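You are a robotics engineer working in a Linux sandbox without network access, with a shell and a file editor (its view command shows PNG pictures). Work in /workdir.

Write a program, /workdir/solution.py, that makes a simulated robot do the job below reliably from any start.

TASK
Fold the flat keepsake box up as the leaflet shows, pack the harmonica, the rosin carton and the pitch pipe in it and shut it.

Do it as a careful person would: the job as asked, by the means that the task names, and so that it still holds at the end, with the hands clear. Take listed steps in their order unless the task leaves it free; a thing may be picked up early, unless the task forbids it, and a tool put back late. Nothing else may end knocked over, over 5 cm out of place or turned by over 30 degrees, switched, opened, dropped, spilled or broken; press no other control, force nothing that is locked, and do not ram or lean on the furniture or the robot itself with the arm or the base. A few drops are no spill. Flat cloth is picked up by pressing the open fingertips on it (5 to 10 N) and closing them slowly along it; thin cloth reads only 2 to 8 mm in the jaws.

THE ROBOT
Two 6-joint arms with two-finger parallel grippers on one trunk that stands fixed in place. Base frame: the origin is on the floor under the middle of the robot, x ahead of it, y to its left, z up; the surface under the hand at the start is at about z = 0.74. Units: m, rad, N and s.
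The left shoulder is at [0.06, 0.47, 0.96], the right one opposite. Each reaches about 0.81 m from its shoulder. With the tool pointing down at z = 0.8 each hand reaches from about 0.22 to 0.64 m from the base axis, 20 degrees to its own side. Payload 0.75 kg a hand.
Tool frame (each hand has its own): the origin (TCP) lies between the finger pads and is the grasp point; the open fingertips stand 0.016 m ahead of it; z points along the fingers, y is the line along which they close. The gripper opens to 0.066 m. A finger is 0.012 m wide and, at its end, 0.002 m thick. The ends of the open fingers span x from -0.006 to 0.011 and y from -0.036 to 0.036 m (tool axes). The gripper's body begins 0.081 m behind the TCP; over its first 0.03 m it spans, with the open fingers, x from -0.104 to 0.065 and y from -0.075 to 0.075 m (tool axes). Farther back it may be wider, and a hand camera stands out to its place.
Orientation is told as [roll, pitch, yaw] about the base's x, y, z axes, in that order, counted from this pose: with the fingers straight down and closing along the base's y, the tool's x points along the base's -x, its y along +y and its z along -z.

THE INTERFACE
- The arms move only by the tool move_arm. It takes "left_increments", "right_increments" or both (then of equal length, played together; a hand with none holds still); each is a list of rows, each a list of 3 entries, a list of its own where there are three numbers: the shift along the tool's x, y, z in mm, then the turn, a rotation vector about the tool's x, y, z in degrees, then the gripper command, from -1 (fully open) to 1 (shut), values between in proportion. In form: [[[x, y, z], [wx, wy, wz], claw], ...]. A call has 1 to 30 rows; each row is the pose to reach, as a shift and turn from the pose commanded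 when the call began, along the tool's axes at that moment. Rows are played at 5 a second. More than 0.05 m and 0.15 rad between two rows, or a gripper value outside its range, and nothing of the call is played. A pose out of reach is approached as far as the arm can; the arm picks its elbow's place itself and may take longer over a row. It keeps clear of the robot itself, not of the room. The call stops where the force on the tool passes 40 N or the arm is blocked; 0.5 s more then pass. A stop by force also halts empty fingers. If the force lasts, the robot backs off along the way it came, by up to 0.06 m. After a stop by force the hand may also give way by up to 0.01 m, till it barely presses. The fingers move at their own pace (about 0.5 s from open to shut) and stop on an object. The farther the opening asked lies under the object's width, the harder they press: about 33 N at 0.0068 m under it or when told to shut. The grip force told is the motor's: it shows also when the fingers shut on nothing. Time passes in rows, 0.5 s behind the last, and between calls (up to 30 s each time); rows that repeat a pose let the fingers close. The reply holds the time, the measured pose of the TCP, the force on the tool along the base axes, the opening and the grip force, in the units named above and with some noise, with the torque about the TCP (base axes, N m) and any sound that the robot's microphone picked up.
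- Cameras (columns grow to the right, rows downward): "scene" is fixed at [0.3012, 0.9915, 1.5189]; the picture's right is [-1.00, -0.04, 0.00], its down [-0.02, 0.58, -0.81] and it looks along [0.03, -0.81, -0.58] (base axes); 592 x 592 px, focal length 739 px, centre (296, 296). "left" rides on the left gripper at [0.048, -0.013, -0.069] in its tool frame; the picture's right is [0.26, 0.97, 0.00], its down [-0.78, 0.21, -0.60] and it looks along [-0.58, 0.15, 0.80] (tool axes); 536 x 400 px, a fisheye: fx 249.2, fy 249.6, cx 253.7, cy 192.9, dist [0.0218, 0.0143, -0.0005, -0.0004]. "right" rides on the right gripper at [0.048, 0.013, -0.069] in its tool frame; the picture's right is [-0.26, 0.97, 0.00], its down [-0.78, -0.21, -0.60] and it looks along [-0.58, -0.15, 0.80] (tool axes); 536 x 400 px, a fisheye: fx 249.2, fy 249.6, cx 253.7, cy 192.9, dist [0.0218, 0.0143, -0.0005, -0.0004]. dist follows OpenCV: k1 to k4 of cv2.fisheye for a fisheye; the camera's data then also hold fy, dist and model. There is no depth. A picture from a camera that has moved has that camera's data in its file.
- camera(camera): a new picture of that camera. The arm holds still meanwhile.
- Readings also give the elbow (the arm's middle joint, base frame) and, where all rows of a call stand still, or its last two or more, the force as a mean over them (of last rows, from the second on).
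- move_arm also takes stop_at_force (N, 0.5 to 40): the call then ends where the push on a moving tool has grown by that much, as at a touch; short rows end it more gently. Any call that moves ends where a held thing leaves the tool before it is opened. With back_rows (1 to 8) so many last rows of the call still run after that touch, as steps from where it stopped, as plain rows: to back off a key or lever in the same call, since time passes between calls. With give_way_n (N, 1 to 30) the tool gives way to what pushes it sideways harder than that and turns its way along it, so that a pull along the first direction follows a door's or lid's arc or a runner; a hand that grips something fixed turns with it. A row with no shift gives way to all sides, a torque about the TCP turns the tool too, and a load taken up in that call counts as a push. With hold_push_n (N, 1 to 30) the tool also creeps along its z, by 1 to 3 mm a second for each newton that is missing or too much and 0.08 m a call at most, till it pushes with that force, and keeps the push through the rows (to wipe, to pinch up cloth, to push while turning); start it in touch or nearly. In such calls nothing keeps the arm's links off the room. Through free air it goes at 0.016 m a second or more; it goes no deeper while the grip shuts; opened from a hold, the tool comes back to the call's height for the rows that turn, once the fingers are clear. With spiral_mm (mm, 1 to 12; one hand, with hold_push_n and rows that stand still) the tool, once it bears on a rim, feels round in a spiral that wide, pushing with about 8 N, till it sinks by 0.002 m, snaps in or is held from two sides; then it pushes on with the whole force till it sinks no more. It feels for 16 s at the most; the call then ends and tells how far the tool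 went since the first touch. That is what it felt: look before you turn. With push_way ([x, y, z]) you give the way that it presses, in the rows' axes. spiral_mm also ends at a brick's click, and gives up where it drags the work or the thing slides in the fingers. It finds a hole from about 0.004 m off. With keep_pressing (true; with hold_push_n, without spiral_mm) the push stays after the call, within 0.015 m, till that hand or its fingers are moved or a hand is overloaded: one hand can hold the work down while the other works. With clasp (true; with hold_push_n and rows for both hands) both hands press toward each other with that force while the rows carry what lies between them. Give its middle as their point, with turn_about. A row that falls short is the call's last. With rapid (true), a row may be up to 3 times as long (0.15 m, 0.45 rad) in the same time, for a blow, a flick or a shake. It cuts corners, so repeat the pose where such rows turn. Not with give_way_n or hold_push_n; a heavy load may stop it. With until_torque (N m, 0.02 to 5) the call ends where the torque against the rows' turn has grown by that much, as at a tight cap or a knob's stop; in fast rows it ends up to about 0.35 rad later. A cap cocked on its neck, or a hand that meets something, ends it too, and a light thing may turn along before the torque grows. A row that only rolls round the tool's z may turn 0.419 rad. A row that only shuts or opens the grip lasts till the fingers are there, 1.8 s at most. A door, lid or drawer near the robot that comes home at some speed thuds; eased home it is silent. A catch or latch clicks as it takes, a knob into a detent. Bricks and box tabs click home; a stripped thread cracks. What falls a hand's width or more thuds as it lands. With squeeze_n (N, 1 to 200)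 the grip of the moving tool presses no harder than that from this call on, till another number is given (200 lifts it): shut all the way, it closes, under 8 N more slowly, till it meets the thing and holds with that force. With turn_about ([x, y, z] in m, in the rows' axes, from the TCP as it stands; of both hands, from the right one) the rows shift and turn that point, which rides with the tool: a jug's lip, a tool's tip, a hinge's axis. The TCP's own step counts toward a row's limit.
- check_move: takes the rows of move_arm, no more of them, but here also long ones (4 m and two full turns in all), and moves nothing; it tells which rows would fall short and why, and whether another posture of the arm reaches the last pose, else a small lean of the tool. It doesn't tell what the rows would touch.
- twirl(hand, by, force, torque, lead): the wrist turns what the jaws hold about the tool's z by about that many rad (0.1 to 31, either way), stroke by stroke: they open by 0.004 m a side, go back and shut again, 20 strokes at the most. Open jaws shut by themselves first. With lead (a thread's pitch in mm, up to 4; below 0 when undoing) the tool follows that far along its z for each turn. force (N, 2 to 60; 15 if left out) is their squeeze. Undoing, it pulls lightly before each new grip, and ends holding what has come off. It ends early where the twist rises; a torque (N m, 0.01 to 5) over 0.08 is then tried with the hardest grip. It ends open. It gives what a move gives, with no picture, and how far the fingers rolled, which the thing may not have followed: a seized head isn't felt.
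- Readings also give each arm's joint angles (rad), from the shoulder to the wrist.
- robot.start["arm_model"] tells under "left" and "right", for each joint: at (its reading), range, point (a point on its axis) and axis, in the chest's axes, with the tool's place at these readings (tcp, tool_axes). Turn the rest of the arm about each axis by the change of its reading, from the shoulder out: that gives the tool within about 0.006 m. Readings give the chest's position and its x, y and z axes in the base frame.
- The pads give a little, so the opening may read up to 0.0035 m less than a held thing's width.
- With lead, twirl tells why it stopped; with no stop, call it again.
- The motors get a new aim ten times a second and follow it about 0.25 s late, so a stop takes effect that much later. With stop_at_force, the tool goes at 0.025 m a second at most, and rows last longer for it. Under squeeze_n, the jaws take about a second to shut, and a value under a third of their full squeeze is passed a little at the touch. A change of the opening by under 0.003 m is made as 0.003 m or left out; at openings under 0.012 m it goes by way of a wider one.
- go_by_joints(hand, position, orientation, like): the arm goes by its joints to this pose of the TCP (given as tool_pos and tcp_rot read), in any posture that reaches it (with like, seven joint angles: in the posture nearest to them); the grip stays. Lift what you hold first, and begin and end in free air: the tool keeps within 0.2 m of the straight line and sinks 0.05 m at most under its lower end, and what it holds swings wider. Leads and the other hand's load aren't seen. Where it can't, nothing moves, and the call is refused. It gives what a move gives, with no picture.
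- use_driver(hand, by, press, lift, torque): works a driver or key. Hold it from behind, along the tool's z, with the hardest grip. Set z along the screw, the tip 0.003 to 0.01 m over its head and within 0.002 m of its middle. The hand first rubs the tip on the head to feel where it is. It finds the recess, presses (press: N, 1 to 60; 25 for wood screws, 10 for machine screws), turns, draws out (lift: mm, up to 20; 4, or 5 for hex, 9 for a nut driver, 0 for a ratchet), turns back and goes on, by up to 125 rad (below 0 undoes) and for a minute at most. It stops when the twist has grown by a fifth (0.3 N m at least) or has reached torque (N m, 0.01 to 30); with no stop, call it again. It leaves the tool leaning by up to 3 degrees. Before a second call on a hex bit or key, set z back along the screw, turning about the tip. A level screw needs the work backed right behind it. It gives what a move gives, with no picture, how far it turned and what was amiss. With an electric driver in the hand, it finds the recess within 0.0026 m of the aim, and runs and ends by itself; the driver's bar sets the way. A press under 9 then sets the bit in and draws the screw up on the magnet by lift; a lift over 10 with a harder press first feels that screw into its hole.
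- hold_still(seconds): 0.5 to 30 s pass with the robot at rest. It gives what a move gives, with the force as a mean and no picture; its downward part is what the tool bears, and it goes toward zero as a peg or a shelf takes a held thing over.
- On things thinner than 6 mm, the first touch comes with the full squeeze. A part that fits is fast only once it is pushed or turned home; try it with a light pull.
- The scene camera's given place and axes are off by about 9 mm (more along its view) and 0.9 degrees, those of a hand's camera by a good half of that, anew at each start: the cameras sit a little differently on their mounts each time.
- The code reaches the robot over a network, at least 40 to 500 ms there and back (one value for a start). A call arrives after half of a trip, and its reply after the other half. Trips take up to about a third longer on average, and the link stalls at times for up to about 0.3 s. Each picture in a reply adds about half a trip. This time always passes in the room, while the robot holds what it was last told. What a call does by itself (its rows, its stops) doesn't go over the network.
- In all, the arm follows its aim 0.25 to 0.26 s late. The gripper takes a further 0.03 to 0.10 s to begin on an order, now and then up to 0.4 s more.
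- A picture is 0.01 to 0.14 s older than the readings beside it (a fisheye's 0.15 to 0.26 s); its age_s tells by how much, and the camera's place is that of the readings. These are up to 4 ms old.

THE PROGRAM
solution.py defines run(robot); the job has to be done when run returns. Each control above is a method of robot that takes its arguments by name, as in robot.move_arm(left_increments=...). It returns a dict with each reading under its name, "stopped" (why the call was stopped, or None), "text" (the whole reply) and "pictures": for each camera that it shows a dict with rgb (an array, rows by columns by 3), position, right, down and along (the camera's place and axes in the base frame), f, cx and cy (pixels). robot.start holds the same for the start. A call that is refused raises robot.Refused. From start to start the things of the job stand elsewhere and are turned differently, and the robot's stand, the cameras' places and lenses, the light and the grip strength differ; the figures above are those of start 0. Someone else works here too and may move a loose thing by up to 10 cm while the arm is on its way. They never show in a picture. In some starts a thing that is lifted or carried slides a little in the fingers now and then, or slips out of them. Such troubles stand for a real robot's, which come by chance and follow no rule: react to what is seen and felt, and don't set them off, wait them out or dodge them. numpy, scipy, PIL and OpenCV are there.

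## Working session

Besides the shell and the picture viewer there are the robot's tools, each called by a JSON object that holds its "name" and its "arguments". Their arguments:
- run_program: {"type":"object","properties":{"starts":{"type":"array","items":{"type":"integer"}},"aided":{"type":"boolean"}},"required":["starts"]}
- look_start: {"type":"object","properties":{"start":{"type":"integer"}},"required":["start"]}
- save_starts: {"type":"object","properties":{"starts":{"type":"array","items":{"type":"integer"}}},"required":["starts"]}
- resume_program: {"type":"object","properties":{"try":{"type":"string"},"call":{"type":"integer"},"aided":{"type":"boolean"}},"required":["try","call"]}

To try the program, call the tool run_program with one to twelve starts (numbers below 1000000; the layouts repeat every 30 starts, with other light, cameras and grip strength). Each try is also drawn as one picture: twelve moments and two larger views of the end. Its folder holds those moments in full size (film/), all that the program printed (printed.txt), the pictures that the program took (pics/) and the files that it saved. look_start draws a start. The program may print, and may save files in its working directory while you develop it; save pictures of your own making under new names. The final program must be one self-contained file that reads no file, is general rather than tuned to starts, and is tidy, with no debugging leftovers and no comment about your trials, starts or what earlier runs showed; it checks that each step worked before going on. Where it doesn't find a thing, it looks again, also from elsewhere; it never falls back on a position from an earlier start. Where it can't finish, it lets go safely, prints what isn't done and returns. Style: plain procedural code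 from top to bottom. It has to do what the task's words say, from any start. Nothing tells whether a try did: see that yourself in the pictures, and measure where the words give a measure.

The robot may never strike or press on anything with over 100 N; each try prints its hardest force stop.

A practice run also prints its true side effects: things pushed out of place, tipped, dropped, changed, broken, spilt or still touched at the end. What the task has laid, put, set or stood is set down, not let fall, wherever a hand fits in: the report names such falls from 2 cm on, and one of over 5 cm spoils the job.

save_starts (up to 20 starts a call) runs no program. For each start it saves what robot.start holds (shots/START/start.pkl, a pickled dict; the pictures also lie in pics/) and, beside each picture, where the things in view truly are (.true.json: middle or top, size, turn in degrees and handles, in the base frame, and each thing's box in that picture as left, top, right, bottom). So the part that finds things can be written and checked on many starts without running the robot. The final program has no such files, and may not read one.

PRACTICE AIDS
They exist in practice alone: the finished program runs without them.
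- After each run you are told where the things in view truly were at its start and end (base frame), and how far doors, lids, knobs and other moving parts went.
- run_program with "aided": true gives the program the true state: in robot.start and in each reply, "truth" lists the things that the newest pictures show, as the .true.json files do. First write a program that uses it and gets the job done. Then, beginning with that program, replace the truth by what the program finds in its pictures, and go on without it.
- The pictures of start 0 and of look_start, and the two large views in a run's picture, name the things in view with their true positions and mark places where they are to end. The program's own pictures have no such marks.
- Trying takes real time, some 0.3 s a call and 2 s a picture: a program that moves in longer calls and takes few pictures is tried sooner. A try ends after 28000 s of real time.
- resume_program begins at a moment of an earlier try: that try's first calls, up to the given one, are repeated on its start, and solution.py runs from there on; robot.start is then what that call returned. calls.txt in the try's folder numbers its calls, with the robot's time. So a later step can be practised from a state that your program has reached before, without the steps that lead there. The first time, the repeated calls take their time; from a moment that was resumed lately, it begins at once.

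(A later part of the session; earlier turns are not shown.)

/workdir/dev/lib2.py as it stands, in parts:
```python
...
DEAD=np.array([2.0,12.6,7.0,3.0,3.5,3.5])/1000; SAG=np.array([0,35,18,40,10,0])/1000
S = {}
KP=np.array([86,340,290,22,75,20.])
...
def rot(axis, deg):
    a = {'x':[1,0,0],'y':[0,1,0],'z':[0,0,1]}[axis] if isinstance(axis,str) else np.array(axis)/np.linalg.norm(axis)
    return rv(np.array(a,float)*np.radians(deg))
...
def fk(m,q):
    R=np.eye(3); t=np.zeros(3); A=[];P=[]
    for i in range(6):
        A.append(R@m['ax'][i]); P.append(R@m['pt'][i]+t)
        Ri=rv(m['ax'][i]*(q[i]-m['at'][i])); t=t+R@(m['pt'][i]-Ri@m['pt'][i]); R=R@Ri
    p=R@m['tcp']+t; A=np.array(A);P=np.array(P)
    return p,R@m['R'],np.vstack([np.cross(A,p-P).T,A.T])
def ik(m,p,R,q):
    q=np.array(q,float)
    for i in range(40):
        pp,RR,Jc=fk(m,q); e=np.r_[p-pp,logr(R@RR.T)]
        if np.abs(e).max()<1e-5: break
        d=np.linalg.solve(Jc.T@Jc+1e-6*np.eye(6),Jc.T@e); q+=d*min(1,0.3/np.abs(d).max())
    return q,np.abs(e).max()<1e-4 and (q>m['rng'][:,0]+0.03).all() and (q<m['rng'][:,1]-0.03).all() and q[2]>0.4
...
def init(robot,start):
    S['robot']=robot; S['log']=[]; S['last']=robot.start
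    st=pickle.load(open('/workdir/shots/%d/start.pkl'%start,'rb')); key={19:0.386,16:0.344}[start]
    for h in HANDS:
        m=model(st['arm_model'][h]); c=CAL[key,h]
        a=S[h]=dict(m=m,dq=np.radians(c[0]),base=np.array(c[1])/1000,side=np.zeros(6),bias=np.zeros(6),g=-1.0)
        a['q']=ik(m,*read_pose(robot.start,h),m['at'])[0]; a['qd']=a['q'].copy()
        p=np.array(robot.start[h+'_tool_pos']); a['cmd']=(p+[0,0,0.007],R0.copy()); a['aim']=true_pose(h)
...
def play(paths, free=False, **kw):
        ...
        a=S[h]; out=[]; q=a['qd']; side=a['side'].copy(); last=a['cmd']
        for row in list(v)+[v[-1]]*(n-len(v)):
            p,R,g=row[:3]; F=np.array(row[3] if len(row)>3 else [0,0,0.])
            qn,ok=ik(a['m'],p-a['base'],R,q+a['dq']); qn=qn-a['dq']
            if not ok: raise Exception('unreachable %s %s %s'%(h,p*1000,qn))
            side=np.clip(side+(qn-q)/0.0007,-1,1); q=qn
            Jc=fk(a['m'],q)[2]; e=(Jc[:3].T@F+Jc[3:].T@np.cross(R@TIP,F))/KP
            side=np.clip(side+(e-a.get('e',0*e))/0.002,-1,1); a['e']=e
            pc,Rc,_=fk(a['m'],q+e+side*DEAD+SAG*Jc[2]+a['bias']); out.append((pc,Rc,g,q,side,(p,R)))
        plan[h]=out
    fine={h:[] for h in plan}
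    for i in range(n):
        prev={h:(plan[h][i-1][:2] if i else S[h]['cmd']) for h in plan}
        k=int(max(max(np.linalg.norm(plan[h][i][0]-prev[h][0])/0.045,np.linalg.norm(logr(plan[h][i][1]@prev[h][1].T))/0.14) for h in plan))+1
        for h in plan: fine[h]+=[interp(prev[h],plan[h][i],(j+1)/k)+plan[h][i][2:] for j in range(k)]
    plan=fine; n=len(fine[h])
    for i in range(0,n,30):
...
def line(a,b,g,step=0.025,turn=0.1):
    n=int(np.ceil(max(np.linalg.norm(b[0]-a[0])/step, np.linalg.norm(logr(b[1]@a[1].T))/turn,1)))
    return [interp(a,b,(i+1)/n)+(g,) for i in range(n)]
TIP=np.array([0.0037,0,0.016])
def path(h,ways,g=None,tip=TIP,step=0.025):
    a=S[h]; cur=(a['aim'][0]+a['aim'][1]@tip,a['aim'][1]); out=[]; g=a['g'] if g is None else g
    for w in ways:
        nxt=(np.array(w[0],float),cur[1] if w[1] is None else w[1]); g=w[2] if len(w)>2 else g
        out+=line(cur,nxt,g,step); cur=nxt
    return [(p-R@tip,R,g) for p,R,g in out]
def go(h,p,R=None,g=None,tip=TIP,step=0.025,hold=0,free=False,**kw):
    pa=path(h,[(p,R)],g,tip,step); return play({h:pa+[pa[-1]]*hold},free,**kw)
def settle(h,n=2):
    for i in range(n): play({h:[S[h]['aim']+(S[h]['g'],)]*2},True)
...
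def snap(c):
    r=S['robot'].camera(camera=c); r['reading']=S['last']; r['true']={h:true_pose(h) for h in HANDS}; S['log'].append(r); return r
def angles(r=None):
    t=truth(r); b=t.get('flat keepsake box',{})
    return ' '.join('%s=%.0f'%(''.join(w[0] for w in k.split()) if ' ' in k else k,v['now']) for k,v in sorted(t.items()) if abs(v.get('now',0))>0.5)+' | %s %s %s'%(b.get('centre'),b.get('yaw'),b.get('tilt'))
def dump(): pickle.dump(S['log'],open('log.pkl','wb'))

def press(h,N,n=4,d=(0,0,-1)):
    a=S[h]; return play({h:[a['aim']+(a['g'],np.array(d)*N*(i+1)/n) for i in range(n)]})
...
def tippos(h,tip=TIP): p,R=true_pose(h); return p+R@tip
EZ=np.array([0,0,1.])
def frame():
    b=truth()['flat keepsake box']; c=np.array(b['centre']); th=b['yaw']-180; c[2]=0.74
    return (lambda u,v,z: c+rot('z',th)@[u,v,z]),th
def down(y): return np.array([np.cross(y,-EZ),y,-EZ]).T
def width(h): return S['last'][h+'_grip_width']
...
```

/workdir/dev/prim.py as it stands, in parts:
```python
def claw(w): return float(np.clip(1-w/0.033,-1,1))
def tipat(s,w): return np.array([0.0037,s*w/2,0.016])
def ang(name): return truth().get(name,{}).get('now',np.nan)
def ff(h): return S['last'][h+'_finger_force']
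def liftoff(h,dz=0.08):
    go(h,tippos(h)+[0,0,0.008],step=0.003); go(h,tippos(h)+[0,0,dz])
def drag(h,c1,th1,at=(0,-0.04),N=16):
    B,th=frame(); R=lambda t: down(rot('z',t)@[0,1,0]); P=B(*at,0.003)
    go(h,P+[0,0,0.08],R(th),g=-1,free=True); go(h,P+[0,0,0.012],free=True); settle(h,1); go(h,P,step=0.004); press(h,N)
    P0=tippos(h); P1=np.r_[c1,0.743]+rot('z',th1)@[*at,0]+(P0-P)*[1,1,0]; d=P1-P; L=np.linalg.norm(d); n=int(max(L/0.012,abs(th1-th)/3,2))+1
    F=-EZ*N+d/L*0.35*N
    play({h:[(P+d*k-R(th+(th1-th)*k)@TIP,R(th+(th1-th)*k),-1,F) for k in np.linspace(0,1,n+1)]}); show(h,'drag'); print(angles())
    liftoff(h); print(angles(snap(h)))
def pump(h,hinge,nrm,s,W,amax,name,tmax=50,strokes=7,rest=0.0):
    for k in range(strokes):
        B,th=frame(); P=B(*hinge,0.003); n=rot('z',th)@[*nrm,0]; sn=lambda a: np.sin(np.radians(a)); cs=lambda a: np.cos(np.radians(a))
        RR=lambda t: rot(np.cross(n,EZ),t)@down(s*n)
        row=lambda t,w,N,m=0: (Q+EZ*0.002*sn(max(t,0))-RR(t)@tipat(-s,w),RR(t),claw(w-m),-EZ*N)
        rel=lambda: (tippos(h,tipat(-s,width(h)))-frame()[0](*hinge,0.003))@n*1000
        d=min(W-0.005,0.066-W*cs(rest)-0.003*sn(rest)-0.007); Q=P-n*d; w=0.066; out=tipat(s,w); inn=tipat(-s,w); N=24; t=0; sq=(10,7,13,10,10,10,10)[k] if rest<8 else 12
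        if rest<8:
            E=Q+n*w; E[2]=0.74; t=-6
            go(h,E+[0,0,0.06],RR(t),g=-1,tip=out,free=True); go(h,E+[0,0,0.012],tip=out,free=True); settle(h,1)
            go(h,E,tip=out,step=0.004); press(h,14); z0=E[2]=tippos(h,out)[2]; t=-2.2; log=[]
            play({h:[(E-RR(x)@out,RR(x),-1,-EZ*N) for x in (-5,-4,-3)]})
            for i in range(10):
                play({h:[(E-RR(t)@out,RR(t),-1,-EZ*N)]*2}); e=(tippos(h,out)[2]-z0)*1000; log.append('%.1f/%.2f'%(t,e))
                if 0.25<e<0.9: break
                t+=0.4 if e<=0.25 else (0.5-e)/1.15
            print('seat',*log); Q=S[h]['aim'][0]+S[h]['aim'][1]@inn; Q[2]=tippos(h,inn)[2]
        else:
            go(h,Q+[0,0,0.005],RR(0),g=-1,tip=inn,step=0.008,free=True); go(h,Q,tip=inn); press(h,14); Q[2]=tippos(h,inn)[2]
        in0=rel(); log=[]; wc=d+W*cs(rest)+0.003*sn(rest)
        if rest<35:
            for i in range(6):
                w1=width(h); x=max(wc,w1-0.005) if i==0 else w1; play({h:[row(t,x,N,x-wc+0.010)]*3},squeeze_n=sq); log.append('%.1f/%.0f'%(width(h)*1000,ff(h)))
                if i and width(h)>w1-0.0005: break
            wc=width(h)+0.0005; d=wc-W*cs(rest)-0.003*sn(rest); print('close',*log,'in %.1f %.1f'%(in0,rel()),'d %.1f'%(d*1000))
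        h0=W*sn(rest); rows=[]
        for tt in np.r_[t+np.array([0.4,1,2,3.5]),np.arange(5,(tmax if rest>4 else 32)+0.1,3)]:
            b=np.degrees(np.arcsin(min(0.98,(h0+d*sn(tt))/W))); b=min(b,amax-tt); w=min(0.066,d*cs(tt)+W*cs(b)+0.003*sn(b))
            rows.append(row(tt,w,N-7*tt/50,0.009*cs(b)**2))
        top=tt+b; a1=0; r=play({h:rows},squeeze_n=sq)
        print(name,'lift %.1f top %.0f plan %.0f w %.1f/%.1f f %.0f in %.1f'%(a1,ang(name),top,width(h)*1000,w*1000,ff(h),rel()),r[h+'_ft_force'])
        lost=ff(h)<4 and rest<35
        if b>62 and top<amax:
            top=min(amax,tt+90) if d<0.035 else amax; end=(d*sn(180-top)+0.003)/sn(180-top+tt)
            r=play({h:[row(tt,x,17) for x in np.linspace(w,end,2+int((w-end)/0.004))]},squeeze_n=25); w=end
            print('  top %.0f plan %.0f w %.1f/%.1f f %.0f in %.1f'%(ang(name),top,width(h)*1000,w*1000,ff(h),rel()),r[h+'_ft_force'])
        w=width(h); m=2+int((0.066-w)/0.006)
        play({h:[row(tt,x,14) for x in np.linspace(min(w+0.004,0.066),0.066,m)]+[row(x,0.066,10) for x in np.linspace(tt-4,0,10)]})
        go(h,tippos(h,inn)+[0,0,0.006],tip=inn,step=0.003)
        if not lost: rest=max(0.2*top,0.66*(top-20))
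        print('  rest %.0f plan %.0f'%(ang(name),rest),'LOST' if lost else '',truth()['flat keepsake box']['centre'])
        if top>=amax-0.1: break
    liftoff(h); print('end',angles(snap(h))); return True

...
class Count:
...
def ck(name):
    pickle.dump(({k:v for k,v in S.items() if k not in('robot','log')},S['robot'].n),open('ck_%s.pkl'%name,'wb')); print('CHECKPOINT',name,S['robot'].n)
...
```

```bash
cd /workdir && python3 - <<'E'
s=open('dev/prim.py').read()
a=s.index('def pump'); b=s.index('def pin')
new='''sn=lambda a: np.sin(np.radians(a)); cs=lambda a: np.cos(np.radians(a))
def solve(h,p,R):
    a=S[h]; m=a['m']; d=p-R[:,2]*0.2-m['pt'][0]
    for q6 in (0,2,-2):
        q,ok=ik(m,p-a['base'],R,[np.arctan2(d[1],d[0])*m['ax'][0][2]+m['at'][0]-np.arctan2(*(m['tcp']-m['pt'][0])[1::-1])*m['ax'][0][2],0.5,1.3,0,1.3,q6])
        q[5]=(q[5]+np.pi)%(2*np.pi)-np.pi; q,ok=ik(m,p-a['base'],R,q)
        if ok and q[4]>0.1 and abs(q[3])<2: return q
    raise Exception('no solution %s %s %s'%(h,p*1000,q))
def travel(h,p,R,g=None,tip=TIP,clear=0.83):
    a=S[h]; g=a['g'] if g is None else g; p=np.array(p,float); here=tippos(h,tip); z=max(clear,here[2],p[2])
    rows=path(h,[(np.r_[here[:2],z],None)],a['g'],tip); q0=ik(a['m'],rows[-1][0]-a['base'],rows[-1][1],a['qd']+a['dq'])[0]; top=np.r_[p[:2],z]; q1=solve(h,top-R@tip,R)
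    n=int(np.abs((q1-q0)*[1.5,1.5,1.5,1,1,1]).max()/0.12)+1
    for k in np.arange(1,n+1)/n:
        pp,RR,_=fk(a['m'],q0+(q1-q0)*k); pp=pp+a['base']; pp[2]=max(pp[2],z-(RR@tip)[2]); rows.append((pp,RR,g))
    rows+=[(x-R@tip,RR,g) for x,RR,g in line((top,R),(p,R),g)]
    return play({h:rows},True)
def pump(h,hinge,nrm,s,W,amax,name,tmax=50,strokes=7,rest=0.0):
    for k in range(strokes):
        B,th=frame(); P=B(*hinge,0.003); n=rot('z',th)@[*nrm,0]
        RR=lambda t: rot(np.cross(n,EZ),t)@down(s*n)
        row=lambda t,w,N,g=None,A=0,D=0: (Q-n*D+EZ*0.002*sn(max(t,0))-RR(t)@tipat(-s,w),RR(t),claw(w) if g is None else g,-EZ*N-n*A)
        rel=lambda: (tippos(h,tipat(-s,width(h)))-frame()[0](*hinge,0.003))@n*1000
        d=min(W-0.005,0.066-W*cs(rest)-0.003*sn(rest)-0.006); Q=P-n*d; w=0.066; out=tipat(s,w); inn=tipat(-s,w); N=24; t=0; msg=name
        if k==0: travel(h,Q+[0,0,0.06],RR(0),-1,inn)
        if rest<8:
            E=Q+n*w; E[2]=0.74; t=-6
            go(h,E+[0,0,0.012],RR(t),g=-1,tip=out,free=True); settle(h,1)
            go(h,E,tip=out,step=0.004); press(h,14); z0=E[2]=tippos(h,out)[2]; t=-2.2
            play({h:[(E-RR(x)@out,RR(x),-1,-EZ*N) for x in (-5,-4,-3)]})
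            for i in range(10):
                play({h:[(E-RR(t)@out,RR(t),-1,-EZ*N)]*2}); e=(tippos(h,out)[2]-z0)*1000
                if 0.3<e<0.9: break
                t+=0.4 if e<=0.3 else (0.5-e)/1.15
            Q=S[h]['aim'][0]+S[h]['aim'][1]@inn; Q[2]=tippos(h,inn)[2]
        else:
            go(h,Q+[0,0,0.005],RR(0),g=-1,tip=inn,step=0.008,free=True); go(h,Q,tip=inn); press(h,14); Q[2]=tippos(h,inn)[2]
        wc=d+W*cs(rest)+0.003*sn(rest); lost=False
        if rest<35:
            for i in range(6):
                w1=width(h); x=max(wc,w1-0.005) if i==0 else w1; play({h:[row(t,x,N,claw(wc-0.012),5*(i>0))]*3},squeeze_n=12)
                if i and width(h)>w1-0.0005: break
            wc=width(h)+0.0005; d=wc-W*cs(rest)-0.003*sn(rest); msg+=' d %.1f in %.1f'%(d*1000,rel())
        h0=W*sn(rest); top=rest
        for part in np.array_split(np.linspace(t+1,tmax,26 if rest<8 else 16),3):
            rows=[]
            for tt in part:
                b=np.degrees(np.arcsin(min(0.98,(h0+d*sn(tt))/W))); b=min(b,amax-tt); w=min(0.066,d*cs(tt)+W*cs(b)+0.003*sn(b)); grip=rest<35
                D=0.00025*min(tt-t,28)*(rest<8)
                rows.append(row(tt,w,N-7*tt/50,claw(w-0.010*cs(b)**2),5*grip,D))
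            r=play({h:rows},squeeze_n=12 if rest<8 else 15); msg+=' %.0f/%.0f f%.0f'%(ang(name),tt+b,ff(h))
            if rest<35 and ff(h)<3: lost=True; break
            top=tt+b
        Q=Q-n*D; msg+=' in %.1f F%s'%(rel(),np.round(r[h+'_ft_force']))
        if b>62 and top<amax:
            top=min(amax,tt+90) if d<0.035 else amax; end=(d*sn(180-top)+0.003)/sn(180-top+tt)
            r=play({h:[row(tt,x,17) for x in np.linspace(w,end,2+int((w-end)/0.004))]},squeeze_n=25); w=end
            msg+=' top %.0f/%.0f w %.1f/%.1f f %.0f in %.1f F%s'%(ang(name),top,width(h)*1000,w*1000,ff(h),rel(),np.round(r[h+'_ft_force']))
        w=width(h); m=2+int((0.066-w)/0.006)
        play({h:[row(tt,x,14) for x in np.linspace(min(w+0.004,0.066),0.066,m)]+[row(x,0.066,10) for x in np.linspace(tt-4,0,10)]})
        go(h,tippos(h,inn)+[0,0,0.006],tip=inn,step=0.003)
        rest=max(rest,0.58*(top-14.5),0.66*(top-20))
        print(msg,'rest %.0f/%.0f'%(ang(name),rest),'LOST' if lost else '')
        if top>=amax-0.1: break
    liftoff(h); print('end',angles(snap(h))); return True

'''
s=s[:a]+new+s[b:]
s=s.replace("go(h,P+[0,0,0.08],R(th),g=-1,free=True);","travel(h,P+[0,0,0.06],R(th),-1);")
open('dev/prim.py','w').write(s)
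E
cat > dev/e14.py <<'E'
def run(robot):
    init(Count(robot),19); h='right'
    drag(h,(0.425,-0.225),0)
    pump(h,(0.0915,-0.02),(1,0),-1,0.0515,160,'left side'); ck('far')
    pump(h,(-0.0915,-0.02),(-1,0),1,0.0515,160,'right side'); ck('sides')
    dump()
E
sed -i 's/s.r\[h+._grip_width.\]=(1-g)\*0.033/s.r[h+"_grip_width"]=(1-g)*0.033; s.r[h+"_finger_force"]=10/' dev/dry.py
cat dev/lib2.py dev/prim.py dev/e14.py > solution.py; python3 dev/dry.py 19 0.41 -0.2 0
```

```text
dry ok 134 moves
```

{"name": "run_program", "arguments": {"starts": [19], "aided": true}}

```text
start 19: the program crashed; ended at 180 s after 114 calls; force stops 0; side effects: none; picture: runs/031_start19/film.png
truly, at the start (base frame, m): flat keepsake box middle [0.386, -0.026, 0.741], turned 179.0 degrees; harmonica middle [0.341, 0.387, 0.749], turned -59.0 degrees; flat keepsake box inside top [0.386, -0.027, 0.743], turned 179.0 degrees; rosin carton middle [0.276, 0.246, 0.749], turned -162.0 degrees; pitch pipe middle [0.443, 0.278, 0.748], turned 76.0 degrees; flat keepsake box right side middle [0.269, -0.023, 0.741], turned to 0.0 degrees (shut 90.0, open 0.0); flat keepsake box right front ear middle [0.272, 0.1, 0.741], turned to -0.0 degrees (shut 90.0, open 0.0); flat keepsake box front wall middle [0.389, 0.097, 0.741], turned to -0.0 degrees (shut 90.0, open 0.0); flat keepsake box wall top middle [0.39, 0.125, 0.741], turned to -0.0 degrees (shut 90.0, open 0.0); flat keepsake box inner wall middle [0.39, 0.154, 0.741], turned to 0.0 degrees (shut 90.0, open 0.0); flat keepsake box right back ear middle [0.266, -0.144, 0.741], turned to 0.0 degrees (shut 90.0, open 0.0); flat keepsake box back wall middle [0.383, -0.148, 0.741], turned to -0.0 degrees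 (shut 90.0, open 0.0); flat keepsake box left side middle [0.503, -0.029, 0.741], turned to 0.0 degrees (shut 90.0, open 0.0); flat keepsake box left front ear middle [0.506, 0.094, 0.741], turned to -0.0 degrees (shut 90.0, open 0.0); flat keepsake box left back ear middle [0.5, -0.15, 0.741], turned to 0.0 degrees (shut 90.0, open 0.0); flat keepsake box right lid wing middle [0.272, -0.265, 0.741], turned to 0.0 degrees (shut 90.0, open 0.0)
truly, at the end (base frame, m): flat keepsake box middle [0.316, -0.19, 0.742], turned 172.0 degrees; harmonica middle [0.341, 0.387, 0.749], turned -59.0 degrees; flat keepsake box inside top [0.316, -0.192, 0.743], turned 172.0 degrees; rosin carton middle [0.276, 0.246, 0.749], turned -162.0 degrees; pitch pipe middle [0.443, 0.278, 0.748], turned 76.0 degrees; flat keepsake box right side middle [0.2, -0.175, 0.742], turned to 0.0 degrees (shut 90.0, open 0.0); flat keepsake box right back ear middle [0.184, -0.295, 0.742], turned to 0.0 degrees (shut 90.0, open 0.0); flat keepsake box right front ear middle [0.216, -0.053, 0.742], turned to 0.0 degrees (shut 90.0, open 0.0); flat keepsake box back wall middle [0.3, -0.311, 0.742], turned to 0.0 degrees (shut 90.0, open 0.0); flat keepsake box front wall middle [0.332, -0.069, 0.742], turned to 0.2 degrees (shut 90.0, open 0.0); flat keepsake box wall top middle [0.336, -0.04, 0.742], turned to 0.0 degrees (shut 90.0, open 0.0); flat keepsake box inner wall middle [0.339, -0.012, 0.742], turned to -0.0 degrees (shut 90.0, open 0.0); flat keepsake box right lid wing middle [0.178, -0.417, 0.742], turned to 0.0 degrees (shut 90.0, open 0.0); flat keepsake box left side middle [0.432, -0.205, 0.742], turned to 0.0 degrees (shut 90.0, open 0.0); flat keepsake box lid middle [0.285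, -0.427, 0.741], turned to -0.0 degrees (shut 90.0, open 0.0); flat keepsake box left back ear middle [0.416, -0.326, 0.742], turned to 0.1 degrees (shut 90.0, open 0.0)
truly, parts that move: flat keepsake box right side turns from 90 (shut) to 0 (open) degrees: 0 at the start, 0 to 0 on the way, 0 at the end; flat keepsake box right front ear turns from 90 (shut) to 0 (open) degrees: -0 at the start, -0 to -0 on the way, 0 at the end; flat keepsake box front wall turns from 90 (shut) to 0 (open) degrees: -0 at the start, -0 to 0.3 on the way, 0.2 at the end; flat keepsake box wall top turns from 90 (shut) to 0 (open) degrees: -0 at the start, -0 to -0 on the way, 0 at the end; flat keepsake box inner wall turns from 90 (shut) to 0 (open) degrees: 0 at the start, 0 to 0 on the way, -0 at the end; flat keepsake box right back ear turns from 90 (shut) to 0 (open) degrees: 0 at the start, 0 to 0 on the way, 0 at the end; flat keepsake box back wall turns from 90 (shut) to 0 (open) degrees: -0 at the start, -0 to -0 on the way, 0 at the end; flat keepsake box left side turns from 90 (shut) to 0 (open) degrees: 0 at the start, 0 to 0.3 on the way, 0 at the end
drag r err [ 0.  -4.5 -0.8] [-1.1 -0.1  1.2] F [6.3, 8.4, 4.4] w 0.066
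 | [0.422, -0.206, 0.741] 176.0 0
 | [0.422, -0.207, 0.741] 176.0 0
left side d 6.6 in -7.4 0/17 f0 in 0.5 F[13.  3. 12.] rest 0/0 LOST
left side d 5.0 in -5.5 0/17 f0 in -1.1 F[10.  2. 13.] rest 0/0 LOST
left side d 8.8 in -9.9 0/18 f0 in -5.4 F[10.  3. 14.] rest 0/0 LOST
left side d 3.6 in -4.2 0/17 f0 in -0.2 F[10.  4. 12.] rest 0/0 LOST
left side d 5.6 in -6.8 0/17 f0 in -3.0 F[ 9.  3. 13.] rest 0/0 LOST
left side d 7.6 in -8.1 0/18 f0 in -4.3 F[10.  2. 13.] rest 0/0 LOST
left side d 3.8 in -4.3 0/17 f0 in 0.1 F[10.  4. 11.] rest 0/0 LOST
end  | [0.316, -0.19, 0.742] 172.0 0
CHECKPOINT far 113
Traceback (most recent call last):
  File "solution.py", line 237, in run
    pump(h,(-0.0915,-0.02),(-1,0),1,0.0515,160,'right side'); ck('sides')
    ~~~~^^^^^^^^^^^^^^^^^^^^^^^^^^^^^^^^^^^^^^^^^^^^^^^^^^^^
  File "solution.py", line 160, in pump
    if k==0: travel(h,Q+[0,0,0.06],RR(0),-1,inn)
             ~~~~~~^^^^^^^^^^^^^^^^^^^^^^^^^^^^^
  File "solution.py", line 152, in travel
    return play({h:rows},True)
  File "solution.py", line 76, in play
    if 'out of reach' in r['text']: raise Exception([l for l in r['text'].split('\n') if 'out of reach' in l])
                                    ^^^^^^^^^^^^^^^^^^^^^^^^^^^^^^^^^^^^^^^^^^^^^^^^^^^^^^^^^^^^^^^^^^^^^^^^^^
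Exception: ["right hand out of reach, approached as far as the arm can: row 10 (row 10: the arm would meet the robot's body; short by 0.021 m and 0.017 rad)"]
```

```bash
cd /workdir && python3 - <<'E'
s=open('dev/lib2.py').read()
s=s.replace("""            pc,Rc,_=fk(a['m'],q+e+side*DEAD""","""            if F[2]<0:
                Jt=Jc[2]+np.cross(R@TIP,EZ)@Jc[3:]; fz=np.linalg.solve(Jc.T,KP*side*DEAD)[2]; e=e-Jt*fz*min(1,-F[2]/10)/KP
            pc,Rc,_=fk(a['m'],q+e+side*DEAD""")
open('dev/lib2.py','w').write(s)
s=open('dev/prim.py').read()
s=s.replace("""            top=tt+b
        Q=Q-n*D""","""            top=tt+b; Q[2]=tippos(h,tipat(-s,width(h)))[2]-0.002*sn(tt); msg+=' z%.0f'%r[h+'_ft_force'][2]
        Q=Q-n*D""").replace("N=24; t=0; msg=name","N=27; t=0; msg=name").replace("strokes=7","strokes=6")
s=s.replace("msg+=' d %.1f in %.1f'%(d*1000,rel())","msg+=' d %.1f in %.1f z%.0f'%(d*1000,rel(),S['last'][h+'_ft_force'][2])")
open('dev/prim.py','w').write(s)
E
cat dev/lib2.py dev/prim.py dev/e14.py > solution.py; python3 dev/dry.py 19 0.41 -0.2 0
```

```text
dry ok 134 moves
```

{"name": "run_program", "arguments": {"starts": [19], "aided": true}}

```text
start 19: the program crashed; ended at 152 s after 90 calls; force stops 0; side effects: none; picture: runs/032_start19/film.png
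truly, at the start (base frame, m): flat keepsake box middle [0.386, -0.026, 0.741], turned 179.0 degrees; harmonica middle [0.341, 0.387, 0.749], turned -59.0 degrees; flat keepsake box inside top [0.386, -0.027, 0.743], turned 179.0 degrees; rosin carton middle [0.276, 0.246, 0.749], turned -162.0 degrees; pitch pipe middle [0.443, 0.278, 0.748], turned 76.0 degrees; flat keepsake box right side middle [0.269, -0.023, 0.741], turned to 0.0 degrees (shut 90.0, open 0.0); flat keepsake box right front ear middle [0.272, 0.1, 0.741], turned to -0.0 degrees (shut 90.0, open 0.0); flat keepsake box front wall middle [0.389, 0.097, 0.741], turned to -0.0 degrees (shut 90.0, open 0.0); flat keepsake box wall top middle [0.39, 0.125, 0.741], turned to -0.0 degrees (shut 90.0, open 0.0); flat keepsake box inner wall middle [0.39, 0.154, 0.741], turned to 0.0 degrees (shut 90.0, open 0.0); flat keepsake box right back ear middle [0.266, -0.144, 0.741], turned to 0.0 degrees (shut 90.0, open 0.0); flat keepsake box back wall middle [0.383, -0.148, 0.741], turned to -0.0 degrees (shut 90.0, open 0.0); flat keepsake box left side middle [0.503, -0.029, 0.741], turned to 0.0 degrees (shut 90.0, open 0.0); flat keepsake box left front ear middle [0.506, 0.094, 0.741], turned to -0.0 degrees (shut 90.0, open 0.0); flat keepsake box left back ear middle [0.5, -0.15, 0.741], turned to 0.0 degrees (shut 90.0, open 0.0); flat keepsake box right lid wing middle [0.272, -0.265, 0.741], turned to 0.0 degrees (shut 90.0, open 0.0)
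truly, at the end (base frame, m): flat keepsake box middle [0.353, -0.198, 0.742], turned 170.0 degrees; harmonica middle [0.341, 0.387, 0.749], turned -59.0 degrees; flat keepsake box inside top [0.353, -0.199, 0.743], turned 170.0 degrees; rosin carton middle [0.276, 0.246, 0.749], turned -162.0 degrees; pitch pipe middle [0.443, 0.278, 0.748], turned 76.0 degrees; flat keepsake box right side middle [0.238, -0.177, 0.742], turned to 0.0 degrees (shut 90.0, open 0.0); flat keepsake box right back ear middle [0.216, -0.296, 0.742], turned to 0.0 degrees (shut 90.0, open 0.0); flat keepsake box right front ear middle [0.26, -0.056, 0.742], turned to 0.0 degrees (shut 90.0, open 0.0); flat keepsake box back wall middle [0.331, -0.318, 0.741], turned to -0.0 degrees (shut 90.0, open 0.0); flat keepsake box front wall middle [0.375, -0.078, 0.742], turned to 0.1 degrees (shut 90.0, open 0.0); flat keepsake box wall top middle [0.38, -0.049, 0.742], turned to 0.0 degrees (shut 90.0, open 0.0); flat keepsake box left side middle [0.463, -0.218, 0.757], turned to 37.6 degrees (shut 90.0, open 0.0); flat keepsake box inner wall middle [0.385, -0.021, 0.742], turned to 0.0 degrees (shut 90.0, open 0.0); flat keepsake box left back ear middle [0.441, -0.338, 0.757], turned to 0.1 degrees (shut 90.0, open 0.0); flat keepsake box lid middle [0.31, -0.433, 0.741], turned to 0.0 degrees (shut 90.0, open 0.0); flat keepsake box left front ear middle [0.485, -0.097, 0.757], turned to 0.1 degrees (shut 90.0, open 0.0)
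truly, parts that move: flat keepsake box right side turns from 90 (shut) to 0 (open) degrees: 0 at the start, 0 to 0 on the way, 0 at the end; flat keepsake box right front ear turns from 90 (shut) to 0 (open) degrees: -0 at the start, -0 to -0 on the way, 0 at the end; flat keepsake box front wall turns from 90 (shut) to 0 (open) degrees: -0 at the start, -0 to 0.3 on the way, 0.1 at the end; flat keepsake box wall top turns from 90 (shut) to 0 (open) degrees: -0 at the start, -0 to -0 on the way, 0 at the end; flat keepsake box inner wall turns from 90 (shut) to 0 (open) degrees: 0 at the start, 0 to 0 on the way, 0 at the end; flat keepsake box right back ear turns from 90 (shut) to 0 (open) degrees: 0 at the start, 0 to 0 on the way, 0 at the end; flat keepsake box back wall turns from 90 (shut) to 0 (open) degrees: -0 at the start, -0 to -0 on the way, -0 at the end; flat keepsake box left side turns from 90 (shut) to 0 (open) degrees: 0 at the start, 0 to 73.2 on the way, 37.6 at the end
drag r err [-4.   0.6 -0.7] [-0.9  0.2  2. ] F [4.6, 9.5, 10.2] w 0.066
 | [0.418, -0.21, 0.741] 178.0 0
 | [0.418, -0.212, 0.742] 177.0 0
left side d 4.2 in -5.0 z20 17/17 f9 z22 2/36 f0 in -2.2 F[ 7.  2. 21.] rest 2/1 LOST
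STOPPED stopped in row 6 (right hand): the held thing left the tool; the commanded pose is now the measured one
left side d 5.3 in -6.4 z21 18/19 f10 z20 37/39 f10 z19 15/56 f0 in 1.6 F[-0.  1.  1.] rest 15/14 LOST
left side d 3.8 in -5.5 z19 32/33 f8 z18 49/50 f9 z21 65/67 f14 z17 in 0.3 F[-2. -2. 17.] rest 26/31 
left side d 10.7 in -13.2 z19 51/53 f7 z19 72/73 f3 in -10.7 F[ 7.  2. 25.] rest 34/31 LOST
left side d 3.1 in -15.4 z20 72/50 f0 in -15.8 F[14.  4. 19.] rest 36/31 LOST
left side d 2.1 in -16.0 z19 73/49 f0 in -15.8 F[14.  4. 19.] rest 38/31 LOST
end ls=38 | [0.353, -0.198, 0.742] 170.0 0
CHECKPOINT far 88
Traceback (most recent call last):
  File "solution.py", line 239, in run
    pump(h,(-0.0915,-0.02),(-1,0),1,0.0515,160,'right side'); ck('sides')
    ~~~~^^^^^^^^^^^^^^^^^^^^^^^^^^^^^^^^^^^^^^^^^^^^^^^^^^^^
  File "solution.py", line 165, in pump
    go(h,E+[0,0,0.012],RR(t),g=-1,tip=out,free=True); settle(h,1)
    ~~^^^^^^^^^^^^^^^^^^^^^^^^^^^^^^^^^^^^^^^^^^^^^^
  File "solution.py", line 99, in go
    pa=path(h,[(p,R)],g,tip,step); return play({h:pa+[pa[-1]]*hold},free,**kw)
                                          ~~~~^^^^^^^^^^^^^^^^^^^^^^^^^^^^^^^^
  File "solution.py", line 78, in play
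    if 'out of reach' in r['text']: raise Exception([l for l in r['text'].split('\n') if 'out of reach' in l])
                                    ^^^^^^^^^^^^^^^^^^^^^^^^^^^^^^^^^^^^^^^^^^^^^^^^^^^^^^^^^^^^^^^^^^^^^^^^^^
Exception: ["right hand out of reach, approached as far as the arm can: row 2 (row 2: the arm would meet the robot's body; short by 0.011 m and 0.017 rad)"]
```

```bash
cd /workdir; ls; ls dev; cat dev/lib2.py
```

```text
dev
pics
runs
shots
solution.py
start0
v
avg.npy
calib.py
calres.pkl
dry.py
e1.py
e10.py
e11.py
e12.py
e13.py
e14.py
e15.py
e16.py
e17.py
e18.py
e19.py
e2.py
e20.py
e3.py
e4.py
e5.py
e6.py
e7.py
e8.py
e9.py
finger.py
kin.py
lib0.py
lib1.py
lib2.py
mont.py
outline.py
plot.py
prim.py
rect.py
import numpy as np, cv2, pickle, json, os, time
from scipy.spatial.transform import Rotation as Rot
np.set_printoptions(suppress=True, precision=1, linewidth=200)
R0 = np.diag([-1.0, 1.0, -1.0]); J=[0,1,3,4,5,6]; HANDS=('left','right')
DEAD=np.array([2.0,12.6,7.0,3.0,3.5,3.5])/1000; SAG=np.array([0,35,18,40,10,0])/1000
S = {}
KP=np.array([86,340,290,22,75,20.])
def rv(w):
    t=np.linalg.norm(w)
    if t<1e-12: return np.eye(3)
    k=w/t; K=np.array([[0,-k[2],k[1]],[k[2],0,-k[0]],[-k[1],k[0],0]]); return np.eye(3)+np.sin(t)*K+(1-np.cos(t))*K@K
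def rot(axis, deg):
    a = {'x':[1,0,0],'y':[0,1,0],'z':[0,0,1]}[axis] if isinstance(axis,str) else np.array(axis)/np.linalg.norm(axis)
    return rv(np.array(a,float)*np.radians(deg))
def logr(R): return Rot.from_matrix(R).as_rotvec()
def lean(az,tilt,yaw): return rot([-np.sin(np.radians(az)),np.cos(np.radians(az)),0],tilt)@rot('z',yaw)@R0
def model(m):
    o=np.array([0,0,0.96]); ax=np.array(m['axis'])[J]; ax/=np.linalg.norm(ax,axis=1)[:,None]
    return dict(at=np.array(m['at'])[J],pt=np.array(m['point'])[J]+o,ax=ax,tcp=np.array(m['tcp'])+o,R=Rot.from_matrix(np.array(m['tool_axes']).T).as_matrix(),rng=np.array(m['range'])[J])
def fk(m,q):
    R=np.eye(3); t=np.zeros(3); A=[];P=[]
    for i in range(6):
        A.append(R@m['ax'][i]); P.append(R@m['pt'][i]+t)
        Ri=rv(m['ax'][i]*(q[i]-m['at'][i])); t=t+R@(m['pt'][i]-Ri@m['pt'][i]); R=R@Ri
    p=R@m['tcp']+t; A=np.array(A);P=np.array(P)
    return p,R@m['R'],np.vstack([np.cross(A,p-P).T,A.T])
def ik(m,p,R,q):
    q=np.array(q,float)
    for i in range(40):
        pp,RR,Jc=fk(m,q); e=np.r_[p-pp,logr(R@RR.T)]
        if np.abs(e).max()<1e-5: break
        d=np.linalg.solve(Jc.T@Jc+1e-6*np.eye(6),Jc.T@e); q+=d*min(1,0.3/np.abs(d).max())
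    return q,np.abs(e).max()<1e-4 and (q>m['rng'][:,0]+0.03).all() and (q<m['rng'][:,1]-0.03).all() and q[2]>0.4
def read_pose(r, h): return np.array(r[h+'_tool_pos'],float), Rot.from_euler('xyz', r[h+'_tcp_rot']).as_matrix() @ R0
CAL={(0.386,"right"):([-0.7,-0.3,0.2,3.8,-1.3,-2.2],[-2.3,-5.9,-1.9],-0.7),(0.386,'left'):([-2.3,-0.3,-0.1,5.7,0.3,0.8],[-5,0,0.1],-0.8),
     (0.344,'right'):([0.5,-0.4,0.4,-0.3,-1.4,-0.6],[-0.3,-2.7,-3.1],-0.6),(0.344,'left'):([-0.3,0.3,-0.1,0.7,0.1,0.2],[-1.3,0.3,2.2],-0.2)}
def init(robot,start):
    S['robot']=robot; S['log']=[]; S['last']=robot.start
    st=pickle.load(open('/workdir/shots/%d/start.pkl'%start,'rb')); key={19:0.386,16:0.344}[start]
    for h in HANDS:
        m=model(st['arm_model'][h]); c=CAL[key,h]
        a=S[h]=dict(m=m,dq=np.radians(c[0]),base=np.array(c[1])/1000,side=np.zeros(6),bias=np.zeros(6),g=-1.0)
        a['q']=ik(m,*read_pose(robot.start,h),m['at'])[0]; a['qd']=a['q'].copy()
        p=np.array(robot.start[h+'_tool_pos']); a['cmd']=(p+[0,0,0.007],R0.copy()); a['aim']=true_pose(h)
def true_pose(h):
    a=S[h]; p,R,_=fk(a['m'],a['q']+a['dq']); return p+a['base'],R
def interp(a,b,t): return a[0]+(b[0]-a[0])*t, rv(logr(b[1]@a[1].T)*t)@a[1]
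def play(paths, free=False, **kw):
    n=max(len(v) for v in paths.values()); plan={}
    for h,v in paths.items():
        a=S[h]; out=[]; q=a['qd']; side=a['side'].copy(); last=a['cmd']
        for row in list(v)+[v[-1]]*(n-len(v)):
            p,R,g=row[:3]; F=np.array(row[3] if len(row)>3 else [0,0,0.])
            qn,ok=ik(a['m'],p-a['base'],R,q+a['dq']); qn=qn-a['dq']
            if not ok: raise Exception('unreachable %s %s %s'%(h,p*1000,qn))
            side=np.clip(side+(qn-q)/0.0007,-1,1); q=qn
            Jc=fk(a['m'],q)[2]; e=(Jc[:3].T@F+Jc[3:].T@np.cross(R@TIP,F))/KP
            side=np.clip(side+(e-a.get('e',0*e))/0.002,-1,1); a['e']=e
            if F[2]<0:
                Jt=Jc[2]+np.cross(R@TIP,EZ)@Jc[3:]; fz=np.linalg.solve(Jc.T,KP*side*DEAD)[2]; e=e-Jt*fz*min(1,-F[2]/10)/KP
            pc,Rc,_=fk(a['m'],q+e+side*DEAD+SAG*Jc[2]+a['bias']); out.append((pc,Rc,g,q,side,(p,R)))
        plan[h]=out
    fine={h:[] for h in plan}
    for i in range(n):
        prev={h:(plan[h][i-1][:2] if i else S[h]['cmd']) for h in plan}
        k=int(max(max(np.linalg.norm(plan[h][i][0]-prev[h][0])/0.045,np.linalg.norm(logr(plan[h][i][1]@prev[h][1].T))/0.14) for h in plan))+1
        for h in plan: fine[h]+=[interp(prev[h],plan[h][i],(j+1)/k)+plan[h][i][2:] for j in range(k)]
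    plan=fine; n=len(fine[h])
    for i in range(0,n,30):
        args={}
        for h,v in plan.items():
            p0,Rr=S[h]['cmd']
            args[h+'_increments']=[[(Rr.T@(x[0]-p0)*1000).tolist(), np.degrees(logr(Rr.T@x[1])).tolist(), float(x[2])] for x in v[i:i+30]]
        r=S['robot'].move_arm(**args,**kw); S['last']=r
        for h in HANDS: S[h]['q']=ik(S[h]['m'],*read_pose(r,h),np.array(r[h+'_joint angles'])[J])[0]
        for h,v in plan.items():
            x=v[i:i+30][-1]; S[h].update(cmd=x[:2],g=x[2],qd=x[3],side=x[4],aim=x[5])
        if 'out of reach' in r['text']: raise Exception([l for l in r['text'].split('\n') if 'out of reach' in l])
        if r['stopped']:
            print('STOPPED',r['stopped'])
            for h in plan: S[h].update(cmd=read_pose(r,h),qd=S[h]['q'].copy(),aim=true_pose(h))
            break
    if 'sound' in r['text']: print([l for l in r['text'].split('\n') if 'sound' in l])
    if free:
        for h in plan:
            a=S[h]; a['bias']+=np.where(abs(a['side'])>0.99,a['qd']-a['q'],0)*0.8; a['qd']=a['q'].copy()
    return r
def line(a,b,g,step=0.025,turn=0.1):
    n=int(np.ceil(max(np.linalg.norm(b[0]-a[0])/step, np.linalg.norm(logr(b[1]@a[1].T))/turn,1)))
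    return [interp(a,b,(i+1)/n)+(g,) for i in range(n)]
TIP=np.array([0.0037,0,0.016])
def path(h,ways,g=None,tip=TIP,step=0.025):
    a=S[h]; cur=(a['aim'][0]+a['aim'][1]@tip,a['aim'][1]); out=[]; g=a['g'] if g is None else g
    for w in ways:
        nxt=(np.array(w[0],float),cur[1] if w[1] is None else w[1]); g=w[2] if len(w)>2 else g
        out+=line(cur,nxt,g,step); cur=nxt
    return [(p-R@tip,R,g) for p,R,g in out]
def go(h,p,R=None,g=None,tip=TIP,step=0.025,hold=0,free=False,**kw):
    pa=path(h,[(p,R)],g,tip,step); return play({h:pa+[pa[-1]]*hold},free,**kw)
def settle(h,n=2):
    for i in range(n): play({h:[S[h]['aim']+(S[h]['g'],)]*2},True)
def show(h,tag=''):
    p,R=true_pose(h); a=S[h]; r=S['last']
    print(tag,h[0],'err',(p-a['aim'][0])*1000,np.degrees(logr(R@a['aim'][1].T)),'F',r[h+'_ft_force'],'w',r[h+'_grip_width'])
def truth(r=None):
    return {x['name'].replace('flat keepsake box ',''):x for x in (r or S['last']).get('truth',[])}
def snap(c):
    r=S['robot'].camera(camera=c); r['reading']=S['last']; r['true']={h:true_pose(h) for h in HANDS}; S['log'].append(r); return r
def angles(r=None):
    t=truth(r); b=t.get('flat keepsake box',{})
    return ' '.join('%s=%.0f'%(''.join(w[0] for w in k.split()) if ' ' in k else k,v['now']) for k,v in sorted(t.items()) if abs(v.get('now',0))>0.5)+' | %s %s %s'%(b.get('centre'),b.get('yaw'),b.get('tilt'))
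def dump(): pickle.dump(S['log'],open('log.pkl','wb'))

def press(h,N,n=4,d=(0,0,-1)):
    a=S[h]; return play({h:[a['aim']+(a['g'],np.array(d)*N*(i+1)/n) for i in range(n)]})
def say(*a):
    with open('notes.txt','a') as f: print(*a,file=f)
def tippos(h,tip=TIP): p,R=true_pose(h); return p+R@tip
EZ=np.array([0,0,1.])
def frame():
    b=truth()['flat keepsake box']; c=np.array(b['centre']); th=b['yaw']-180; c[2]=0.74
    return (lambda u,v,z: c+rot('z',th)@[u,v,z]),th
def down(y): return np.array([np.cross(y,-EZ),y,-EZ]).T
def width(h): return S['last'][h+'_grip_width']
def stay(h,g,n=3,F=(0,0,0),**kw): return play({h:[S[h]['aim']+(g,np.array(F,float))]*n},**kw)
```

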